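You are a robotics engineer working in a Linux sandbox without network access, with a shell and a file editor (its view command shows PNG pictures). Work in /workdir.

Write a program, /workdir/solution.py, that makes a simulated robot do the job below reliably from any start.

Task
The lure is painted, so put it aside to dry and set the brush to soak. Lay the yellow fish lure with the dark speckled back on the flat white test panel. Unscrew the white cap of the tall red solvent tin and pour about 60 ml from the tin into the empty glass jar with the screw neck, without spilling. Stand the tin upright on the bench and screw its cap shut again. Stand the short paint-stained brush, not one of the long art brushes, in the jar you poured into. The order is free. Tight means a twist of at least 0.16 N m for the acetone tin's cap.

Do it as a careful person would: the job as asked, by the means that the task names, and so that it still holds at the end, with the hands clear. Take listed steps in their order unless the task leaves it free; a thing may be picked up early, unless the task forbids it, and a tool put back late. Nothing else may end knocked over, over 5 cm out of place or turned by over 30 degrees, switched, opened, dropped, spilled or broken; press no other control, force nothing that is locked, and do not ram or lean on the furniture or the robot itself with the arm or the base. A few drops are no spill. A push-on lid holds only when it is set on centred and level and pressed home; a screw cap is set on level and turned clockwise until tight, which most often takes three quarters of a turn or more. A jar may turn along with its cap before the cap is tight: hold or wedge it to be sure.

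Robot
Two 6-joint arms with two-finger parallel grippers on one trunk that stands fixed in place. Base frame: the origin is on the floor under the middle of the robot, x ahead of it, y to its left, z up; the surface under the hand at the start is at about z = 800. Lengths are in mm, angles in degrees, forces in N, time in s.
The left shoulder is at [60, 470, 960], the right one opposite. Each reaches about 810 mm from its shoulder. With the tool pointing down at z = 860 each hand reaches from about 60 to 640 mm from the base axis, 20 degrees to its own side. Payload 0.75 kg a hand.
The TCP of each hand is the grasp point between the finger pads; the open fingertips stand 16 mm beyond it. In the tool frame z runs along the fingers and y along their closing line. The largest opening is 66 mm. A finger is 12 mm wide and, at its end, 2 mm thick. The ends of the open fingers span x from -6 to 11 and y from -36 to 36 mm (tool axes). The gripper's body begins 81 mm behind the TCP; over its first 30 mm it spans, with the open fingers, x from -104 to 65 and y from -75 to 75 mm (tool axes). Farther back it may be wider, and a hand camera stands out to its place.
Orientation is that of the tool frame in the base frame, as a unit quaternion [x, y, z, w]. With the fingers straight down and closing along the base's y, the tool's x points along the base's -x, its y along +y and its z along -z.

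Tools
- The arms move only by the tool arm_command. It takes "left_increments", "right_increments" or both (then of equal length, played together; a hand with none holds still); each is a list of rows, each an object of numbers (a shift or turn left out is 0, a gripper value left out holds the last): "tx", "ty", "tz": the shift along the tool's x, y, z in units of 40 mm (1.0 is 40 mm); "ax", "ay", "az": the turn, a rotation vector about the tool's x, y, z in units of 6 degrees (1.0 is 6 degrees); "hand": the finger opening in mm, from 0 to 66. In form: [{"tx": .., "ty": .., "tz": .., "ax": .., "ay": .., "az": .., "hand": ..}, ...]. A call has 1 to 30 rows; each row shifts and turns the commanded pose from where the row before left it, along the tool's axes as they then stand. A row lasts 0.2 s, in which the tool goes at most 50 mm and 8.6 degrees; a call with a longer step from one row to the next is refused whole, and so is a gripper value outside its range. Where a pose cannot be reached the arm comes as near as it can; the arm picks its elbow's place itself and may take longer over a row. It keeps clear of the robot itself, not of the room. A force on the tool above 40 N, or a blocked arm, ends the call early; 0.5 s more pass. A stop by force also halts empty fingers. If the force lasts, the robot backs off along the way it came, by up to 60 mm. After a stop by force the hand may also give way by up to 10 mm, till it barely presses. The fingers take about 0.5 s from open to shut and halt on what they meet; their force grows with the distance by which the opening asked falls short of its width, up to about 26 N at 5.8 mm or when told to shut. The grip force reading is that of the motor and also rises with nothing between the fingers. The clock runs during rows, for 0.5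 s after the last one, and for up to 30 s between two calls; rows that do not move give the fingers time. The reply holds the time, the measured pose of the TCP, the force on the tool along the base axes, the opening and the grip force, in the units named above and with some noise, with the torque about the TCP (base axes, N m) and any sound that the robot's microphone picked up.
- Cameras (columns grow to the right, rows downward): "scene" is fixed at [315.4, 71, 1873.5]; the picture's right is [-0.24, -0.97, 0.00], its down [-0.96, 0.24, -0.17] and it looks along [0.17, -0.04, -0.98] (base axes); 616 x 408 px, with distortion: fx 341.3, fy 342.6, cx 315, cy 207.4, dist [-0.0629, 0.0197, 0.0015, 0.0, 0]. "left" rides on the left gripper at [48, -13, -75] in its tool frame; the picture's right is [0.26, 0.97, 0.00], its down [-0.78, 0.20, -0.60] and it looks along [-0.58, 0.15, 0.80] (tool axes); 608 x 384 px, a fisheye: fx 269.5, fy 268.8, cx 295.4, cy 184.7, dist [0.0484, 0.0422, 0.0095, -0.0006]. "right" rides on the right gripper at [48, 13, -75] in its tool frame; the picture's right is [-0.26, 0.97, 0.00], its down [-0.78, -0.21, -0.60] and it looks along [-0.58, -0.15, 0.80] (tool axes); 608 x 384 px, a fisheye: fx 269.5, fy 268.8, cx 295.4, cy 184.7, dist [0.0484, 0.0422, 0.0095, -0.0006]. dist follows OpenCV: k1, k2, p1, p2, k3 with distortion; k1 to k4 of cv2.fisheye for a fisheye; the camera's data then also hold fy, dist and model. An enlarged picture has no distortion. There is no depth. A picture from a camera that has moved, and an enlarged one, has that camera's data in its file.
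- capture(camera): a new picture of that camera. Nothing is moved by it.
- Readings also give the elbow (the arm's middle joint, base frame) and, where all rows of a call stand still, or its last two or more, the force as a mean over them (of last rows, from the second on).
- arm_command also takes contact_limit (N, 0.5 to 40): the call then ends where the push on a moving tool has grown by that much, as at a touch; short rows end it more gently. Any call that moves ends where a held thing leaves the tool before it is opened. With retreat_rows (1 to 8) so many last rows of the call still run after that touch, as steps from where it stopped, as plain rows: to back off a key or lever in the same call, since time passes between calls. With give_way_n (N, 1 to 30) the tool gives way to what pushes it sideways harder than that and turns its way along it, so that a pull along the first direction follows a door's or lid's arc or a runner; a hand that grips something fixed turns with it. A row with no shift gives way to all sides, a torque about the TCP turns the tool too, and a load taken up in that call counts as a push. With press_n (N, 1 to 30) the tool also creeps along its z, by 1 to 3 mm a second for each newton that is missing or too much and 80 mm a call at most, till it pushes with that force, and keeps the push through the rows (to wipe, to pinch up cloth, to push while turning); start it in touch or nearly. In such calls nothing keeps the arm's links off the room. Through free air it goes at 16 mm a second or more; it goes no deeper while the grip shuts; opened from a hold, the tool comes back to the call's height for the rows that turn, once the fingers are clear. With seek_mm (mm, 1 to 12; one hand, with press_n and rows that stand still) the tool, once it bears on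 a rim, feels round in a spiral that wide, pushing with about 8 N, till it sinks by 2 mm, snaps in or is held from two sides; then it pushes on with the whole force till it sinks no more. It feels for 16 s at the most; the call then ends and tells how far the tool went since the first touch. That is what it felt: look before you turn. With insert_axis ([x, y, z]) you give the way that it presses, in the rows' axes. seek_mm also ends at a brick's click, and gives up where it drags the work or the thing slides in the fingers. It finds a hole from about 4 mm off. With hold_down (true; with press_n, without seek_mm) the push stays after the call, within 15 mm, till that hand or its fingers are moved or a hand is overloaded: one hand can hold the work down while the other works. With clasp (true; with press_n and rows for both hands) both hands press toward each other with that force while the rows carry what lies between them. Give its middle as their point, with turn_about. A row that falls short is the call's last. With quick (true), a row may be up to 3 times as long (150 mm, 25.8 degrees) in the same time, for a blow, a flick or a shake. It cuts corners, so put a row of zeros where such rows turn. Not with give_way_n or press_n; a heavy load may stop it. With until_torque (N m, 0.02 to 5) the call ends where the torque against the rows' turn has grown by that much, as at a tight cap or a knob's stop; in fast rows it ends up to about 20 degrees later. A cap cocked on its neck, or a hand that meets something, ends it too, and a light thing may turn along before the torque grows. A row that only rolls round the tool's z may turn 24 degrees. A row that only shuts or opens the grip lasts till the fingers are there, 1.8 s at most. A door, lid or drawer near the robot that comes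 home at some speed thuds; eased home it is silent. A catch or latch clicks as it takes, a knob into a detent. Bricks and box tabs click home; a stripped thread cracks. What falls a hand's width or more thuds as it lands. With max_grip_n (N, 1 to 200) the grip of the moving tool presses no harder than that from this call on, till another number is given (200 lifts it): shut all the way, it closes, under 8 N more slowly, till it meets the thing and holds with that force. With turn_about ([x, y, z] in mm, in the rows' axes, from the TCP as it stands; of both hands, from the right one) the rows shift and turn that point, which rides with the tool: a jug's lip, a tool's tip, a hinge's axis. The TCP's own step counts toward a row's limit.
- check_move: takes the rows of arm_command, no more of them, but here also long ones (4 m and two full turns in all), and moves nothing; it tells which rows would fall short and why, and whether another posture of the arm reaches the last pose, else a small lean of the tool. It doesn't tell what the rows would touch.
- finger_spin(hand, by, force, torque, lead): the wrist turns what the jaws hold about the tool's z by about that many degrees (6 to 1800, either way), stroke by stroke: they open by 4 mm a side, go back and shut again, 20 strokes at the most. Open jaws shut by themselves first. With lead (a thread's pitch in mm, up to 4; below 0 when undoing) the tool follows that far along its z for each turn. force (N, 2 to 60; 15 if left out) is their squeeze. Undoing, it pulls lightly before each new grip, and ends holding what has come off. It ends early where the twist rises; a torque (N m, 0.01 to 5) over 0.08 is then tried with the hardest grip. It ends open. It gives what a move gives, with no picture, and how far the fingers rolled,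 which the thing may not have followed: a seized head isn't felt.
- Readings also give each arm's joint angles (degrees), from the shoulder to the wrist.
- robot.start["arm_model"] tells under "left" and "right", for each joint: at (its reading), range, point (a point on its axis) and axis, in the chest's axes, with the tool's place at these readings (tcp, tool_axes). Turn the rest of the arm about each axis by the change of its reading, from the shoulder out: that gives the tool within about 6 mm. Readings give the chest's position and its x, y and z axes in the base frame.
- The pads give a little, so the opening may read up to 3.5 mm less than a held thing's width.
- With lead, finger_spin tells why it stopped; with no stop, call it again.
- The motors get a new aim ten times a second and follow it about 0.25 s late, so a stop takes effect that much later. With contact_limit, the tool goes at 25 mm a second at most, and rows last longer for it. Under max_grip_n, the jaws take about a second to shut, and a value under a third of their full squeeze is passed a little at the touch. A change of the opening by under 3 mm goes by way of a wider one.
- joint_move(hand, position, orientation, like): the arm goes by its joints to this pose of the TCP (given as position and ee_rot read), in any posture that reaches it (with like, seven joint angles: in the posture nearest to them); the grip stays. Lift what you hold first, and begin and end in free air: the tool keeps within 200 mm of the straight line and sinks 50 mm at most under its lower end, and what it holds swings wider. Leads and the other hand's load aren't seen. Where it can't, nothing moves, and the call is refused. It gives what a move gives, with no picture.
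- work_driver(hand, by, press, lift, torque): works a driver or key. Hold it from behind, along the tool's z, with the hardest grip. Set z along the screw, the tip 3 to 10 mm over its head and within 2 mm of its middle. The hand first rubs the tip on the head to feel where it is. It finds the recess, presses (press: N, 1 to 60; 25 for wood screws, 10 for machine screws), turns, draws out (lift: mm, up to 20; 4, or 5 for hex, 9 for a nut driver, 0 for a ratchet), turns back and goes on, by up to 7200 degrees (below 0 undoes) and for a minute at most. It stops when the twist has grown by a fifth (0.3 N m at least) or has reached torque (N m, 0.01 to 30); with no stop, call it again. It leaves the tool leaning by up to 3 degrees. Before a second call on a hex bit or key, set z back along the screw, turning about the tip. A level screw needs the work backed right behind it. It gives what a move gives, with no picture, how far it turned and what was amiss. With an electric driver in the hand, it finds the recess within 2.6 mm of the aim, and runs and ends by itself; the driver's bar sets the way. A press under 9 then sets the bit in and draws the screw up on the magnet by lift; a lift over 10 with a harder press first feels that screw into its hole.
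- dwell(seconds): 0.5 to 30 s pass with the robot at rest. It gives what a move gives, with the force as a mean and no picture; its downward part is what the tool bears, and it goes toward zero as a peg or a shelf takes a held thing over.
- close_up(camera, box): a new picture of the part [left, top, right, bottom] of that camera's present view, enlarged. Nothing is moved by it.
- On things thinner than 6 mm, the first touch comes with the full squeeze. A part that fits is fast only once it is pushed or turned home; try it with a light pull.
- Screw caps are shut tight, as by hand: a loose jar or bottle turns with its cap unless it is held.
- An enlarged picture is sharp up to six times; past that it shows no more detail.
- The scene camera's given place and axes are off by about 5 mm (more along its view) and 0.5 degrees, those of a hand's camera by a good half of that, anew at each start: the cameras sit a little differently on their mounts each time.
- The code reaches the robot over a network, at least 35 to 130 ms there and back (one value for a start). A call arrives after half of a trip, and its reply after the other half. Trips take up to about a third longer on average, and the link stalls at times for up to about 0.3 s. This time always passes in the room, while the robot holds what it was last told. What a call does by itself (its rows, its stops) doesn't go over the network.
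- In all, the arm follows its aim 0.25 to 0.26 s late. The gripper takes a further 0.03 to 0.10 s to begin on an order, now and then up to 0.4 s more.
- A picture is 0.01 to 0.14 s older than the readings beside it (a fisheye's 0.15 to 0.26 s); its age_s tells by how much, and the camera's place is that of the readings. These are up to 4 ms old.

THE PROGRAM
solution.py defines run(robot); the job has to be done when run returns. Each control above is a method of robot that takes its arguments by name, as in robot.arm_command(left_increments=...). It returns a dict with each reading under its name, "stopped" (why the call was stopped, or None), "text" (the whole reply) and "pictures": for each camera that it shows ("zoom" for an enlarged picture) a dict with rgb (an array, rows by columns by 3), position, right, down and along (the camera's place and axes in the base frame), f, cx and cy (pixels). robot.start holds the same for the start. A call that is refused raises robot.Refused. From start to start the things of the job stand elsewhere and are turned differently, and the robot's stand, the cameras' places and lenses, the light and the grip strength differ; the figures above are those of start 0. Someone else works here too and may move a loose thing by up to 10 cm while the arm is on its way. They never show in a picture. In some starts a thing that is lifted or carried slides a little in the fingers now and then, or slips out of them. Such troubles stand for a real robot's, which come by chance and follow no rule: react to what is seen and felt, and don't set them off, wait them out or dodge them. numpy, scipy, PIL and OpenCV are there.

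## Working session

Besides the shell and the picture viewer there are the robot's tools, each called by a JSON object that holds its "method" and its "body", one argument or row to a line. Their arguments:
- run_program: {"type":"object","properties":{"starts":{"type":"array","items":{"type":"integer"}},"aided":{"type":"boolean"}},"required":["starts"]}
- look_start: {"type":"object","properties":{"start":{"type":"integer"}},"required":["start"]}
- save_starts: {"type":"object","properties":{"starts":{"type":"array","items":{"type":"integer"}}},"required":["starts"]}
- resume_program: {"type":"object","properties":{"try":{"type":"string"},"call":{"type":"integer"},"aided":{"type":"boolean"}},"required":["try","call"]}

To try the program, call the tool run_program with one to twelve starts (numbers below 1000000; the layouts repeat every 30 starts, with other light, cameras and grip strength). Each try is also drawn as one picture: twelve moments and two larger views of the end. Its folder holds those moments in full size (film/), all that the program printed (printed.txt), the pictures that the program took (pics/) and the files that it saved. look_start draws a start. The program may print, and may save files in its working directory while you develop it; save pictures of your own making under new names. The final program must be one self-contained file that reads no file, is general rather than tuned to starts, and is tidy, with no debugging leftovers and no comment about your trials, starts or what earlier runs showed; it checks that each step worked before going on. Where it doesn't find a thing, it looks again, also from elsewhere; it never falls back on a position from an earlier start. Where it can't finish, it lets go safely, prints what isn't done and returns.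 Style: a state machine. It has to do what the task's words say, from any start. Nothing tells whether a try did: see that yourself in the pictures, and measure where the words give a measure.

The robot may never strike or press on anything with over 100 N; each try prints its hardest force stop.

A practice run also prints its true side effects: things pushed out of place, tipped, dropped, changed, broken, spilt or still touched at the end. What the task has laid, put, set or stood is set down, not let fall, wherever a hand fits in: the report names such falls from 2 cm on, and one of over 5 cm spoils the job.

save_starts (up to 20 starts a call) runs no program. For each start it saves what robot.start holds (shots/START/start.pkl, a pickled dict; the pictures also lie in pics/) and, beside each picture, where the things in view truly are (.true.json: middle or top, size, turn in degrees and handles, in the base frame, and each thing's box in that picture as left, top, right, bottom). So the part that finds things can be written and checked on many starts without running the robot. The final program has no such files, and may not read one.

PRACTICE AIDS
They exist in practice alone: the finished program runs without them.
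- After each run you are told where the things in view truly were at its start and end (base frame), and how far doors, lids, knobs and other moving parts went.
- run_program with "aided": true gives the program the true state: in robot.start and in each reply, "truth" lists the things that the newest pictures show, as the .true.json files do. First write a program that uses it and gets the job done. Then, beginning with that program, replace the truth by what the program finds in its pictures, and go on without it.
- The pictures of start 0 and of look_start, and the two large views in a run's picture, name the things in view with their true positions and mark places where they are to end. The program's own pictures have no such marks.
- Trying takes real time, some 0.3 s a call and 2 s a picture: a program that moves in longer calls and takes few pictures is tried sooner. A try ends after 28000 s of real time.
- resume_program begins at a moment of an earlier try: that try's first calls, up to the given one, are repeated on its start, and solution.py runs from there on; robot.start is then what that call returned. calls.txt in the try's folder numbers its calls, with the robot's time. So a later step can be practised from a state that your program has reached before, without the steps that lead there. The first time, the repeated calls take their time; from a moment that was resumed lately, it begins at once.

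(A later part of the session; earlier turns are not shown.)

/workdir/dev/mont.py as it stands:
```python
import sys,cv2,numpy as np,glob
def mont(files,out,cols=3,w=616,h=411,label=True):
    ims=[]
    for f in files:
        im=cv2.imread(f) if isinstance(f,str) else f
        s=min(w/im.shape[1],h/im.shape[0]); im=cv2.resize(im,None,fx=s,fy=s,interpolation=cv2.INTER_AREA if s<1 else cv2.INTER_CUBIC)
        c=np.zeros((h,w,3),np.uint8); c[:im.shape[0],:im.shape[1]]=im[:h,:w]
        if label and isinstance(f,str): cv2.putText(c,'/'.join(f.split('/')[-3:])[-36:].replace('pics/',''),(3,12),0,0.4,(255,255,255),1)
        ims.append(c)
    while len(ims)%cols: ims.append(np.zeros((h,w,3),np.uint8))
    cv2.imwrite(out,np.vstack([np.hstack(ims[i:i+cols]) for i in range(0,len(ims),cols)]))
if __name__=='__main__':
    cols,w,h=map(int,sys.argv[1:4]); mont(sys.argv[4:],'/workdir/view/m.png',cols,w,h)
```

```bash
cd /workdir; d=$(ls -d runs/* | tail -1); echo $d; sed "s/'stopped': None, //; s/\.0\b//g" $d/out.txt; python3 dev/mont.py 6 320 300 $d/pics/*.png; tail -1 $d/calls.txt
```

```text
runs/010_start17
[ 41.    5.3  88.    2.8  87.6 152.1] [ 24.2  13.8 126.6 -73.6 -49.4  41.8]
[ 24.1  13.9 126.7 -73.4 -49.   41.5]
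[ 27.4  24.  117.1 -74.6 -50.6  40.7] 11
44 44.4 4.4 [{'centre': [365, -88, 896], 'yaw': -14, 'tilt': 45}, {'centre': [431, -133, 850], 'yaw': -85, 'tilt': 0}] {'t': 134.6}
48 48.4 3.8 [{'centre': [363, -86, 897], 'yaw': -12, 'tilt': 49}, {'centre': [431, -133, 850], 'yaw': -85, 'tilt': 0}] {'t': 137.4}
52 52.1 4.3 [{'centre': [360, -84, 898], 'yaw': -11, 'tilt': 53}, {'centre': [431, -133, 850], 'yaw': -85, 'tilt': 0}] {'t': 140.3}
56 56.3 2.3 [{'centre': [358, -82, 903], 'yaw': -8, 'tilt': 57}, {'centre': [431, -133, 850], 'yaw': -85, 'tilt': 0}] {'t': 143.2}
60 60.3 2.4 [{'centre': [356, -81, 907], 'yaw': -5, 'tilt': 61}, {'centre': [431, -133, 850], 'yaw': -85, 'tilt': 0}] {'t': 146}
64 63.9 1.8 [{'centre': [354, -79, 910], 'yaw': -2, 'tilt': 64}, {'centre': [431, -133, 850], 'yaw': -85, 'tilt': 0}] {'t': 148.9}
68 68.3 3.2 [{'centre': [353, -78, 916], 'yaw': 3, 'tilt': 69}, {'centre': [431, -133, 850], 'yaw': -85, 'tilt': 0}] {'t': 151.7}
72 72.1 2.9 [{'centre': [351, -77, 918], 'yaw': 9, 'tilt': 72}, {'centre': [431, -133, 850], 'yaw': -85, 'tilt': 0}] {'t': 154.6}
76 76 3.8 [{'centre': [349, -76, 923], 'yaw': 16, 'tilt': 76}, {'centre': [431, -133, 850], 'yaw': -85, 'tilt': 0}] {'t': 157.4}
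80 80.1 3.5 [{'centre': [349, -76, 927], 'yaw': 26, 'tilt': 81}, {'centre': [431, -133, 850], 'yaw': -85, 'tilt': 0}] {'t': 160.2}
84 84.3 3.6 [{'centre': [349, -76, 931], 'yaw': 38, 'tilt': 85}, {'centre': [431, -133, 850], 'yaw': -85, 'tilt': 0}] {'t': 163.3}
88 88.3 2.6 [{'centre': [350, -77, 936], 'yaw': 52, 'tilt': 89}, {'centre': [431, -133, 850], 'yaw': -85, 'tilt': 0}] {'t': 166.2}
92 92.3 3.1 [{'centre': [352, -78, 941], 'yaw': 66, 'tilt': 93}, {'centre': [431, -133, 850], 'yaw': -85, 'tilt': 0}] {'t': 169}
138 175.4 s arm_command
```

View /workdir/view/m.png

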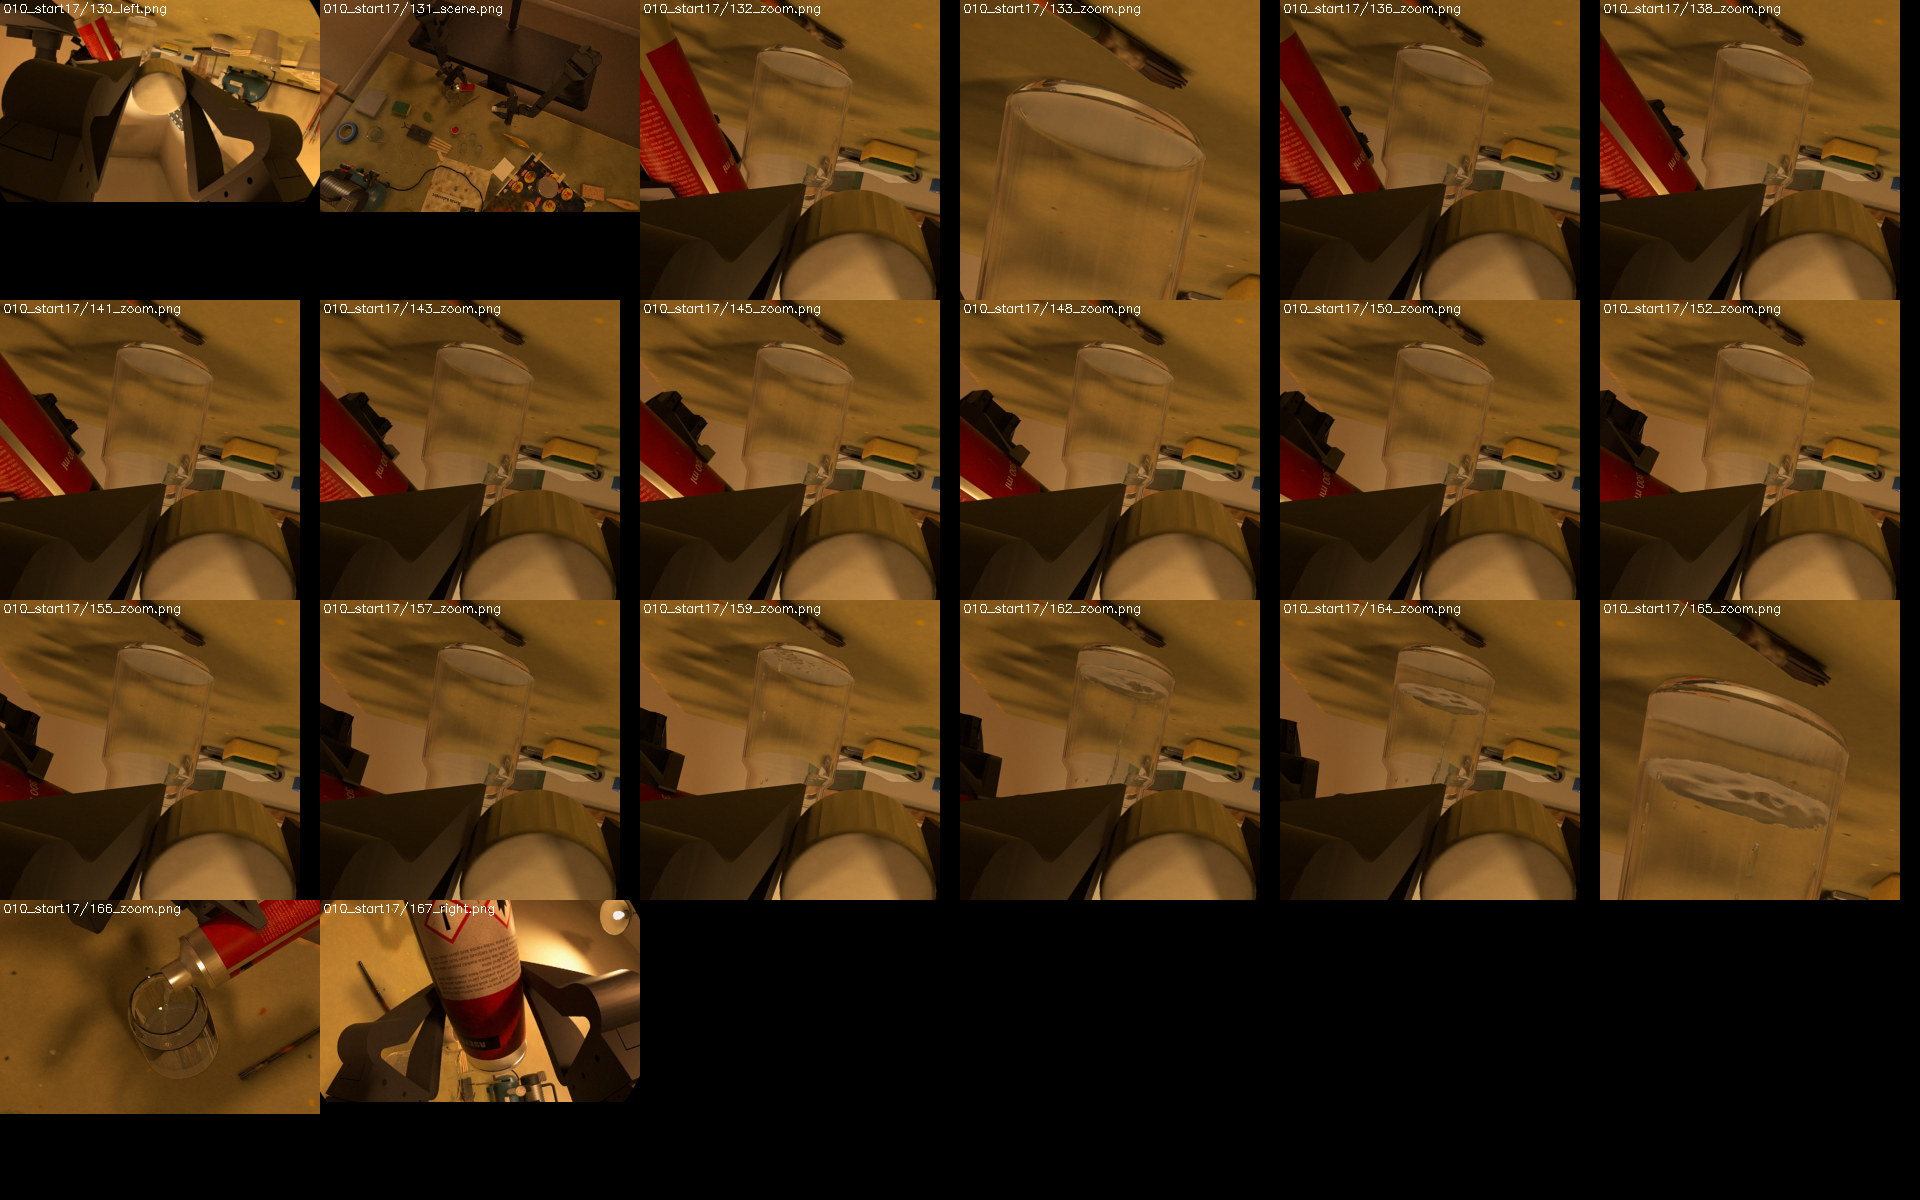

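```bash
cd /workdir && ls . src dev runs && cat src/00_geometry.py
```

```text
.:
dev
pics
runs
shots
solution.py
src
start0
view

dev:
__pycache__
base.py
build.py
common.py
exp.py
fit1.py
fric.py
fric2.py
gshape.py
mont.py
reg0.py
reg1.py
reg_004_start10.pkl
reg_004_start2.pkl
reg_004_start3.pkl
sol.py

runs:
003_start1
004_start10
004_start2
004_start3
005_start4
005_start5
006_start16
006_start17
006_start23
007_start17
008_start17
009_start17
010_start17

src:
00_geometry.py
10_rig.py
20_arm.py
"""Put the lure on the test panel, pour solvent into the jar, shut the tin and soak the brush.

Lengths are in mm and angles in degrees; poses are 4 x 4 matrices in the base frame.
"""
import cv2
import numpy as np
from scipy.optimize import least_squares
from scipy.spatial.transform import Rotation

BENCH = 800.0
UP = np.array([0.0, 0.0, 1.0])


class Trouble(Exception):
    """A step did not work out."""


# ---------------------------------------------------------------- geometry

def rot(vector):
    return cv2.Rodrigues(np.radians(np.asarray(vector, float)))[0]


def rotvec(matrix):
    return np.degrees(Rotation.from_matrix(matrix[:3, :3]).as_rotvec())


def pose(position=(0, 0, 0), axes=None):
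    T = np.eye(4)
    T[:3, 3] = position
    if axes is not None:
        T[:3, :3] = axes[:3, :3]
    return T


def twist(six):
    return pose(six[:3], rot(six[3:]))


def untwist(T):
    return np.r_[T[:3, 3], rotvec(T)]


def inverse(T):
    return pose(-T[:3, :3].T @ T[:3, 3], T[:3, :3].T)


def apply(T, points):
    return np.asarray(points, float) @ T[:3, :3].T + T[:3, 3]


def shifted(T, by):
    return pose(T[:3, 3] + by, T)


def between(A, B, share):
    turn = rot(rotvec(A[:3, :3].T @ B[:3, :3]) * share)
    return pose(A[:3, 3] + (B[:3, 3] - A[:3, 3]) * share, A[:3, :3] @ turn)


def norm(v):
    return np.linalg.norm(v, axis=-1)


def unit(v):
    v = np.asarray(v, float)
    return v / (norm(v)[..., None] + 1e-12)


def gap(A, B):
    """Distance and angle between two poses."""
    six = untwist(inverse(A) @ B)
    return norm(six[:3]), norm(six[3:])


def angle(a, b):
    return np.degrees(np.arccos(np.clip(unit(a) @ unit(b), -1, 1)))


def swing(a, b):
    """The least rotation that takes direction a to direction b."""
    return rot(unit(np.cross(a, b)) * angle(a, b))


def heading(yaw):
    yaw = np.radians(yaw)
    return np.stack([np.cos(yaw), np.sin(yaw), np.zeros_like(yaw)], -1)


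def bearing(v):
    return np.degrees(np.arctan2(v[1], v[0]))


def at_height(point, z):
    return np.array([point[0], point[1], z], float)


LEVEL = np.array([[0.0, 0, 1], [0, 1, 0], [-1, 0, 0]])


def aim(yaw, pitch, roll=0.0):
    """Tool axes with the fingers heading to yaw and pitched down; unrolled, the camera is below."""
    return rot([0, 0, yaw]) @ rot([0, pitch, 0]) @ rot([roll, 0, 0]) @ LEVEL


def jacobian(function, x, step=0.01):
    base = function(x)
    return np.stack([(function(x + step * e) - base) / step for e in np.eye(len(x))], -1)


class View:
    """A picture with its lens and the pose T of its camera."""

    def __init__(self, picture):
        axes = np.column_stack([picture["right"], picture["down"], picture["along"]])
        self.rgb = picture["rgb"]
        self.given = pose(picture["position"], Rotation.from_matrix(axes).as_matrix())
        self.T = self.given
        self.f = np.array([picture["f"], picture.get("fy", picture["f"])])
        self.c = np.array([picture["cx"], picture["cy"]])
        self.k = np.array(picture.get("dist", np.zeros(5)), float)
        self.fisheye = picture.get("model") == "fisheye"

    @property
    def eye(self):
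        return self.T[:3, 3]

    def project(self, points):
        d, k = apply(inverse(self.T), points), self.k
        if self.fisheye:
            r = np.hypot(d[..., 0], d[..., 1]) + 1e-9
            t = np.minimum(np.arctan2(r, d[..., 2]), 1.6)
            u = t * t
            xy = d[..., :2] * (t * (1 + u * (k[0] + u * (k[1] + u * (k[2] + u * k[3])))) / r)[..., None]
        else:
            depth = np.maximum(d[..., 2], 1.0)
            x, y = d[..., 0] / depth, d[..., 1] / depth
            u = x * x + y * y
            g = 1 + u * (k[0] + u * (k[1] + u * k[4]))
            xy = np.stack([x * g + 2 * k[2] * x * y + k[3] * (u + 2 * x * x),
                           y * g + 2 * k[3] * x * y + k[2] * (u + 2 * y * y)], -1)
        return xy * self.f + self.c

    def holds(self, pixels):
        """Which of the pixels lie in the picture."""
        inside = ((pixels > 1) & (pixels < np.array(self.rgb.shape[1::-1]) - 2)).all(-1)
        return inside & (norm((pixels - self.c) / self.f) < 1.2) if self.fisheye else inside

    def sample(self, points, image=None):
        """The colours at a 2-D array of points, and which of the points are in view."""
        pixels = self.project(points).astype(np.float32)
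        image = self.rgb if image is None else image
        colours = cv2.remap(image.astype(np.float32), pixels, None, cv2.INTER_LINEAR,
                            borderMode=cv2.BORDER_REPLICATE)
        return colours, self.holds(pixels)

    def slide(self, points, z):
        """Moves points along their lines of sight to the height z."""
        d = np.asarray(points, float) - self.eye
        return self.eye + d * ((z - self.eye[2]) / d[..., 2])[..., None]


def grid(xs, ys, z):
    x, y = np.meshgrid(xs, ys, indexing="ij")
    return np.stack([x, y, np.full(x.shape, float(z))], -1)


def blur(image, sigma, weight=None):
    if weight is None:
        return cv2.GaussianBlur(image, (0, 0), sigma)
    weight = weight.astype(np.float32)
    total = blur(weight, sigma) + 1e-4
    if image.ndim == 3:
        weight, total = weight[..., None], total[..., None]
    return blur(image * weight, sigma) / total


def disc(radius):
    return cv2.getStructuringElement(cv2.MORPH_ELLIPSE, (2 * radius + 1, 2 * radius + 1))


def shrink(mask, radius):
    return cv2.erode(mask.astype(np.uint8), disc(radius), borderValue=0) > 0


def grow(mask, radius):
    return cv2.dilate(mask.astype(np.uint8), disc(radius)) > 0


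def vertex(before, peak, after):
    """Offset of the top of the parabola through three equally spaced values."""
    return np.clip(0.5 * (before - after) / np.minimum(before - 2 * peak + after, -1e-9), -1, 1)


class Chain:
    """Kinematics of one arm: waist, shoulder, elbow and a roll-pitch-roll wrist."""

    def __init__(self, model, chest):
        points = np.array(model["point"]) + chest
        self.shoulder, elbow, wrist = points[1], points[3], points[5]
        self.upper, self.fore = norm(elbow - self.shoulder), norm(wrist - elbow)
        self.hand = norm(np.array(model["tcp"]) + chest - wrist)
        self.crook = 11.23
        self.sign = np.sign(model["axis"][0][2])
        self.limits = np.delete(np.array(model["range"]), 2, 0)

    def frames(self, q):
        """Elbow, wrist and tool pose."""
        R = rot([0, 0, self.sign * q[0]])
        elbow = self.shoulder + R @ rot([0, q[1] + self.crook, 0])[:, 2] * self.upper
        R = R @ rot([0, q[1] + q[2] - 90, 0])
        wrist = elbow + R[:, 0] * self.fore
        R = R @ rot([self.sign * q[3], 0, 0]) @ rot([0, q[4], 0]) @ rot([self.sign * q[5], 0, 0]) @ LEVEL
        return elbow, wrist, pose(wrist + R[:, 2] * self.hand, R)

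    def forward(self, q):
        return self.frames(q)[2]

    def solve(self, T, near=None):
        """The joint angles for a tool pose, with the wrist nearest to near; None if too far off."""
        w = T[:3, 3] - T[:3, 2] * self.hand - self.shoulder
        a, b, d = self.upper, self.fore, norm(w)
        if not 100 < d < a + b - 1:
            return None
        rise = np.degrees(np.arcsin(w[2] / d))
        lean = 90 - rise - np.degrees(np.arccos((a * a + d * d - b * b) / (2 * a * d))) - self.crook
        dip = np.degrees(np.arccos((b * b + d * d - a * a) / (2 * b * d))) - rise
        M = (rot([0, 0, bearing(w)]) @ rot([0, dip, 0])).T @ T[:3, :3] @ LEVEL.T
        options = []
        for s in (1, -1):
            wrist = np.degrees([self.sign * np.arctan2(s * M[1, 0], -s * M[2, 0]),
                                s * np.arccos(np.clip(M[0, 0], -1, 1)),
                                self.sign * np.arctan2(s * M[0, 1], s * M[0, 2])])
            options.append(np.r_[self.sign * bearing(w), lean, dip + 90 - lean, wrist])
        return min(options, key=lambda q: abs(q[3]) if near is None else abs(q - near).sum())

    def easy(self, q):
        """Whether a posture keeps off the joints' ends and off the stretched elbow."""
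        if q is None:
            return False
        return bool((q > self.limits[:, 0] + 3).all() and (q < self.limits[:, 1] - 3).all() and 48 < q[2] < 158)
```

```bash
cd /workdir && cat src/10_rig.py src/20_arm.py
```

```text
# ---------------------------------------------------------------- self-calibration

def texture(colours, seen):
    """Fine detail of a picture, free of its brightness and colour cast."""
    level = np.log(colours + 12)
    detail = (blur(level, 1.1, seen) - blur(level, 3.2, seen)) * seen[..., None]
    return detail / np.sqrt(1 + (detail ** 2).sum(-1, keepdims=True) / 0.12 ** 2)


def robot_mask(rgb):
    """The broad dark parts of a hand camera's picture: fingers, arms and the floor."""
    red = blur(rgb[..., 0], 1.5)
    dark = (red < 0.45 * np.percentile(red, 80)).astype(np.uint8)
    return grow(cv2.morphologyEx(dark, cv2.MORPH_OPEN, np.ones((13, 13))), 4)


class BenchMap:
    """The bench top as the scene camera sees it, for matching the hand cameras' pictures."""

    STEP, PATCH = 1.25, 8

    def __init__(self, views):
        self.given = views[0].given
        self.cells = grid(np.arange(200, 900, self.STEP), np.arange(-620, 620, self.STEP), BENCH)
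        self.detail = np.zeros(self.cells.shape, np.float32)
        for view in views:
            colours, seen = view.sample(self.cells)
            inner = shrink(seen, 2)
            self.detail[inner] = texture(colours, seen)[inner]

    def world(self, cells, error):
        """Where cells of the map truly lie, given the error of the scene camera's pose."""
        T = self.given @ twist(error)
        d = (cells - self.given[:3, 3]) @ (self.given[:3, :3] @ T[:3, :3].T)
        return T[:3, 3] + d * ((BENCH - T[2, 3]) / d[..., 2])[..., None]

    def matches(self, view, error, doubt, choices):
        """Pairs of a ray of the view and a cell that looks alike, within doubt degrees of it."""
        h, height = self.PATCH, view.eye[2] - BENCH
        coarse = self.world(self.cells[::8, ::8], error)
        sharp = norm(coarse - view.eye) ** 2 < 6 * height * view.f[0]
        rows, columns = np.nonzero(sharp & view.holds(view.project(coarse)))
        if len(rows) < 20:
            return np.zeros((0, 3)), np.zeros((0, 3))
        top, left = 8 * rows.min(), 8 * columns.min()
        points = self.world(self.cells[top:8 * rows.max() + 8, left:8 * columns.max() + 8], error)
        layers, seen = view.sample(points, np.dstack([view.rgb, robot_mask(view.rgb)]))
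        spread = norm(points - view.eye) ** 2 / height
        seen &= (layers[..., 3] < 0.1) & (spread < 6 * view.f[0])
        detail = texture(layers[..., :3], seen)
        corner = sum(cv2.cornerMinEigenVal(detail[..., c].copy(), 7) for c in range(3)) * shrink(seen, 5)
        corner *= shrink(np.ones_like(seen), h + 1)
        spots = np.argwhere((corner == cv2.dilate(corner, np.ones((13, 13)))) & (corner > 0))
        rays, cells, used = [], [], {}
        for i, j in spots[np.argsort(-corner[spots[:, 0], spots[:, 1]])]:
            block = (i // 50, j // 50)
            used[block] = used.get(block, 0) + 1
            if used[block] > 4:
                continue
            reach = int(min(90, 6 + np.radians(doubt) * spread[i, j]) / self.STEP) + h
            a, b = max(0, top + i - reach), max(0, left + j - reach)
            S = cv2.matchTemplate(self.detail[a:top + i + reach + 1, b:left + j + reach + 1],
                                  detail[i - h:i + h + 1, j - h:j + h + 1], cv2.TM_CCORR_NORMED)
            peaks = np.argwhere(((S == cv2.dilate(S, np.ones((5, 5)))) & (S > 0.6))[1:-1, 1:-1]) + 1
            for y, x in peaks[np.argsort(-S[peaks[:, 0], peaks[:, 1]])[:choices]]:
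                fine = [vertex(*S[y - 1:y + 2, x]), vertex(*S[y, x - 1:x + 2]), 0]
                rays.append(unit(apply(inverse(view.T), points[i, j])))
                cells.append(self.cells[a + h + y, b + h + x] + self.STEP * np.array(fine))
        return np.reshape(rays, (-1, 3)), np.reshape(cells, (-1, 3))


def likely_turns(rays, targets, count):
    """The small rotations that bring most rays onto their targets."""
    a, b = np.random.default_rng(0).integers(len(rays), size=(2, 20000))
    span = norm(rays[a] - rays[b])
    good = np.nonzero((span > 0.25) & (abs(span - norm(targets[a] - targets[b])) < 0.05 * span))[0][:3000]

    def frames(v):
        x, y = unit(v[a[good]] + v[b[good]]), unit(v[a[good]] - v[b[good]])
        return np.stack([x, y, np.cross(x, y)], -1)

    turns = frames(targets) @ frames(rays).transpose(0, 2, 1)
    turns = turns[np.trace(turns, axis1=1, axis2=2) > 1 + 2 * np.cos(np.radians(12))]
    cosines = turns.reshape(-1, 9) @ (targets[:, :, None] * rays[:, None, :]).reshape(-1, 9).T
    votes = np.exp((cosines - 1) / np.radians(0.8) ** 2).sum(1)
    return turns[np.argsort(-votes)[:count]]


class Rig:
    """A Kalman filter for what the readings get wrong.

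    It holds the error of the scene camera's pose and, for each arm, the joints' zero errors, their
    present play and the error of the camera's mount. It learns from the marks on the bench that both
    the scene camera and a hand camera see.
    """

    SCENE = [5, 5, 8, 0.5, 0.5, 0.5]
    ZERO = [0.8, 0.6, 0.8, 3, 3, 3]
    PLAY = [0.15, 0.12, 0.15, 0.25, 0.2, 0.25]
    MOUNT = [2.5, 2.5, 4, 0.25, 0.25, 0.25]
    FIRST = {"left": 6, "right": 24}

    def __init__(self, chains):
        self.chains = chains
        self.x = np.zeros(42)
        self.P = np.diag(np.array(self.SCENE + 2 * (self.ZERO + self.PLAY + self.MOUNT)) ** 2)
        self.map = None

    def offsets(self, side, x=None):
        x = (self.x if x is None else x)[self.FIRST[side]:]
        return x[:6] + x[6:12]

    def tool(self, side, q, read, x=None):
        """The true pose of something on the hand, from its pose by the readings."""
        chain = self.chains[side]
        return chain.forward(q + self.offsets(side, x)) @ inverse(chain.forward(q)) @ read

    def camera(self, side, q, view, x=None):
        x = self.x if x is None else x
        if side == "scene":
            return view.given @ twist(x[:6])
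        return self.tool(side, q, view.given, x) @ twist(x[self.FIRST[side] + 12:][:6])

    def moved(self, side, turned):
        """The play of a joint is forgotten as it turns."""
        play = self.FIRST[side] + 6 + np.arange(6)
        keep = np.ones(42)
        keep[play] = np.exp(-abs(turned) / 40 - abs(turned).max() / 200)
        self.x, self.P = self.x * keep, self.P * np.outer(keep, keep)
        self.P[play, play] += (1 - keep[play] ** 2) * np.square(self.PLAY)

    def _fit(self, side, q, view, rays, cells, x, scales, weights=None):
        """Robust Gauss-Newton steps from x; gives the state, its information and the rays' misses."""
        prior = np.linalg.inv(self.P)
        part = np.r_[0:6, self.FIRST[side] + np.arange(18)]

        def predicted(values):
            full = x.copy()
            full[part] = values
            return unit(apply(inverse(self.camera(side, q, view, full)), self.map.world(cells, full[:6])))

        J = np.zeros((len(rays), 3, 42))
        J[..., part] = jacobian(predicted, x[part])
        for scale in scales:
            miss = rays - predicted(x[part])
            if weights is None:
                weights = 1 / (1 + (np.degrees(norm(miss)) / scale) ** 2) ** 2
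            weighted = (J * weights[:, None, None]).reshape(-1, 42) / np.radians(scale) ** 2
            information = prior + weighted.T @ J.reshape(-1, 42)
            x = x + np.linalg.solve(information, weighted.T @ miss.ravel() + prior @ (self.x - x))
            weights = None
        return x, information, np.degrees(norm(rays - predicted(x[part])))

    def doubt(self, side, q, view):
        """Standard error of the direction in which a hand camera looks."""
        back = inverse(self.camera(side, q, view))
        J = jacobian(lambda x: rotvec(back @ self.camera(side, q, view, x)), self.x)
        return np.sqrt(np.trace(J @ self.P @ J.T))

    def learn(self, side, q, view):
        """Takes in a hand camera's picture; gives the number of marks matched, 0 if too few."""
        x, doubt = self.x, self.doubt(side, q, view)
        view.T = self.camera(side, q, view)
        if doubt > 1.0:
            rays, cells = self.map.matches(view, x[:6], min(8.0, 1 + 2.5 * doubt), 3)
            if len(rays) < 20:
                return 0
            targets = unit(apply(inverse(view.T), self.map.world(cells, x[:6])))
            fits = [self._fit(side, q, view, rays, cells, x, [1.2, 1.0, 0.8, 0.6, 0.5, 0.4, 0.3],
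                              1.0 * (norm(rays @ turn.T - targets) < np.radians(1.0)))
                    for turn in likely_turns(rays, targets, 8)]
            if not fits:
                return 0
            x = max(fits, key=lambda fit: (fit[2] < 0.3).sum())[0]
            view.T = self.camera(side, q, view, x)
        rays, cells = self.map.matches(view, x[:6], 1.0, 1)
        count = 0
        if len(rays) >= 12:
            x = self._fit(side, q, view, rays, cells, x, [1.5, 1.0, 0.7, 0.5, 0.4])[0]
            x, information, miss = self._fit(side, q, view, rays, cells, x, [0.3, 0.3, 0.3])
            if (miss < 0.3).sum() >= max(25 if doubt > 1.0 else 10, 0.45 * len(rays)):
                self.x, self.P, count = x, np.linalg.inv(information), int((miss < 0.3).sum())
        view.T = self.camera(side, q, view)
        return count
# ---------------------------------------------------------------- arms and cameras

class Link:
    """The robot, with its newest readings."""

    def __init__(self, robot):
        self.robot, self.readings = robot, robot.start

    def call(self, name, **arguments):
        try:
            reply = getattr(self.robot, name)(**arguments)
        except self.robot.Refused as refusal:
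            raise Trouble(f"{name} was refused: {refusal}") from refusal
        if "t" in reply:
            self.readings = reply
        return reply


class Arm:
    """One arm, commanded in true poses: it allows for zero errors, sag and friction."""

    def __init__(self, link, rig, side):
        self.link, self.rig, self.side, self.chain = link, rig, side, rig.chains[side]
        self.drift = np.zeros(6)    # the way each joint last moved, -1 to 1
        self.bias = np.zeros(6)     # lag that the friction model leaves unexplained
        self.load = 0.0             # weight in the hand, N
        self.resync()

    def reading(self, name):
        return self.link.readings[f"{self.side}_{name}"]

    @property
    def width(self):
        return self.reading("grip_width")

    @property
    def q(self):
        return np.delete(np.array(self.reading("joint angles"), float), 2)

    @property
    def T(self):
        """The true pose of the tool."""
        read = pose(self.reading("position"), Rotation.from_quat(self.reading("ee_rot")).as_matrix())
        return self.rig.tool(self.side, self.q, read)

    def solve(self, T, near=None):
        """The joint readings at which the tool truly has this pose."""
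        q = self.chain.solve(T, near)
        return None if q is None else q - self.rig.offsets(self.side)

    def order(self, q, drift):
        """The joint angles to ask for, so that joints that move this way come to rest at q."""
        elbow, wrist, T = self.chain.frames(q)
        out = unit(at_height(wrist - self.chain.shoulder, 0))
        r_elbow, r_wrist, r_tool = (np.array([elbow, wrist, T[:3, 3]]) - self.chain.shoulder) @ out
        shoulder = 0.0035 * r_wrist + 0.002 * r_tool + 0.0006 * self.load * r_tool
        forearm = 0.0003 * self.load * (r_tool - r_elbow)
        sag = np.array([0, 0.585 * shoulder - 0.12, 0.35 + forearm, 0, 0.0012 * (r_tool - r_wrist), 0])
        friction = np.array([0.22, 0.415 * shoulder + 0.1, 0.55, 0.25, 0.3, 0.28])
        return q - sag + friction * drift - self.bias

    def resync(self):
        """Guesses the commanded pose after a call that has changed it by itself."""
        self.goal = self.q
        self.command = self.chain.forward(self.order(self.goal, self.drift))

    def jump(self, q):
        """Goes to a posture by the joints."""
        turned = q - self.q
        self.bias = np.zeros(6)
        self.drift = np.clip(self.drift + turned / 0.3, -1, 1)
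        order = self.order(q, self.drift)
        T = self.chain.forward(order)
        reply = self.link.call("joint_move", hand=self.side, position=T[:3, 3].tolist(),
                               orientation=Rotation.from_matrix(T[:3, :3]).as_quat().tolist(),
                               like=np.insert(order, 2, 0).tolist())
        self.goal, self.command = q, T
        self.rig.moved(self.side, turned)
        if reply["stopped"]:
            self.resync()
            raise Trouble(f"the {self.side} arm was stopped: {reply['stopped']}")

    def rows(self, rows, **options):
        return self.link.call("arm_command", **{f"{self.side}_increments": rows}, **options)

    def follow(self, postures, rest=0, **options):
        """Passes through postures, one a row; gives why it was stopped, or None."""
        rows, begin = [], self.goal
        for index, q in enumerate(postures):
            drift = np.clip(self.drift + (q - self.goal) / 0.12, -1, 1)
            orders = [self.order(q, drift)]
            if index == 0 and abs(drift - self.drift).max() > 1:
                orders.insert(0, self.order(self.goal, 0.85 * drift + 0.15 * self.drift))
            for order in orders:
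                origin, target = self.command, self.chain.forward(order)
                distance, turn = gap(origin, target)
                count = int(max(distance / 48, turn / 8.4)) + 1
                for i in range(count):
                    T = between(origin, target, (i + 1) / count)
                    step = untwist(inverse(self.command) @ T) / [40, 40, 40, 6, 6, 6]
                    rows.append(dict(zip(("tx", "ty", "tz", "ax", "ay", "az"), step.tolist())))
                    self.command = T
            self.goal, self.drift = q, drift
        rows += [{"tx": 0.0}] * rest
        self.rig.moved(self.side, self.goal - begin)
        for first in range(0, len(rows), 30):
            stopped = self.rows(rows[first:first + 30], **options)["stopped"]
            if stopped:
                self.resync()
                return stopped
        return None

    def line(self, poses, step, turn, begin=None):
        """Postures along straight lines through poses; None if the arm can't follow them."""
        q = self.goal if begin is None else begin
        A, postures = self.chain.forward(q + self.rig.offsets(self.side)), []
        for B in poses:
            distance, turned = gap(A, B)
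            count = int(max(distance / step, turned / turn)) + 1
            for i in range(count):
                last, q = q, self.solve(between(A, B, (i + 1) / count), q)
                if q is None or abs(q - last).max() > 45:
                    return None
                postures.append(q)
            A = B
        return postures

    def move(self, *poses, speed=100.0, spin=35.0, rest=0):
        """Goes through poses in straight lines, at speed mm/s and spin degrees/s at most."""
        postures = self.line(poses, 0.2 * speed, 0.2 * spin)
        if postures is None:
            raise Trouble(f"the {self.side} arm can't follow its line")
        stopped = self.follow(postures, rest)
        if stopped:
            raise Trouble(f"the {self.side} arm was stopped: {stopped}")

    def settle(self, T, within=1.5, tries=4):
        """Corrects by the readings till the tool rests at T; gives the distance left."""
        for _ in range(tries):
            distance, turn = gap(self.T, T)
            if distance < within and turn < 0.7 * within:
                break
            q = self.solve(T, self.goal)
            if q is None:
                raise Trouble(f"the {self.side} arm can't reach")
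            self.bias += self.q - self.goal
            self.goal = self.q
            stopped = self.follow([np.where(abs(q - self.q) > 0.07, q, self.q)])
            if stopped:
                raise Trouble(f"the {self.side} arm was stopped: {stopped}")
        return gap(self.T, T)[0]

    def grip(self, opening, force=200):
        """Sets the fingers; gives the opening that they come to."""
        self.rows([{"hand": float(opening)}, {"tx": 0.0}], max_grip_n=force)
        return self.width


class Eyes:
    """Takes pictures and gives them their true camera poses."""

    def __init__(self, link, rig, arms):
        self.link, self.rig, self.arms = link, rig, arms
        self.latest = {name: View(picture) for name, picture in link.readings["pictures"].items()}

    def place(self, camera, view):
        view.T = self.rig.camera(camera, self.arms[camera].q if camera in self.arms else None, view)
        return view

    def look(self, camera, learn=True):
        view = self.place(camera, View(self.link.call("capture", camera=camera)["pictures"][camera]))
        view.marks = self.rig.learn(camera, self.arms[camera].q, view) if learn and camera in self.arms else 0
        self.latest[camera] = view
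        return view

    def zoom(self, camera, points):
        """An enlarged picture of points, from where the camera last looked; None if out of view."""
        whole = self.place(camera, self.latest[camera])
        pixels = whole.project(np.reshape(points, (-1, 3)))
        size = np.array(whole.rgb.shape[1::-1])
        low, high = np.clip(pixels.min(0), 0, size), np.clip(pixels.max(0) + 1, 0, size)
        if (high - low).min() < 12:
            return None
        reply = self.link.call("close_up", camera=camera, box=np.r_[low, high].astype(int).tolist())
        return self.place(camera, View(reply["pictures"]["zoom"]))
```

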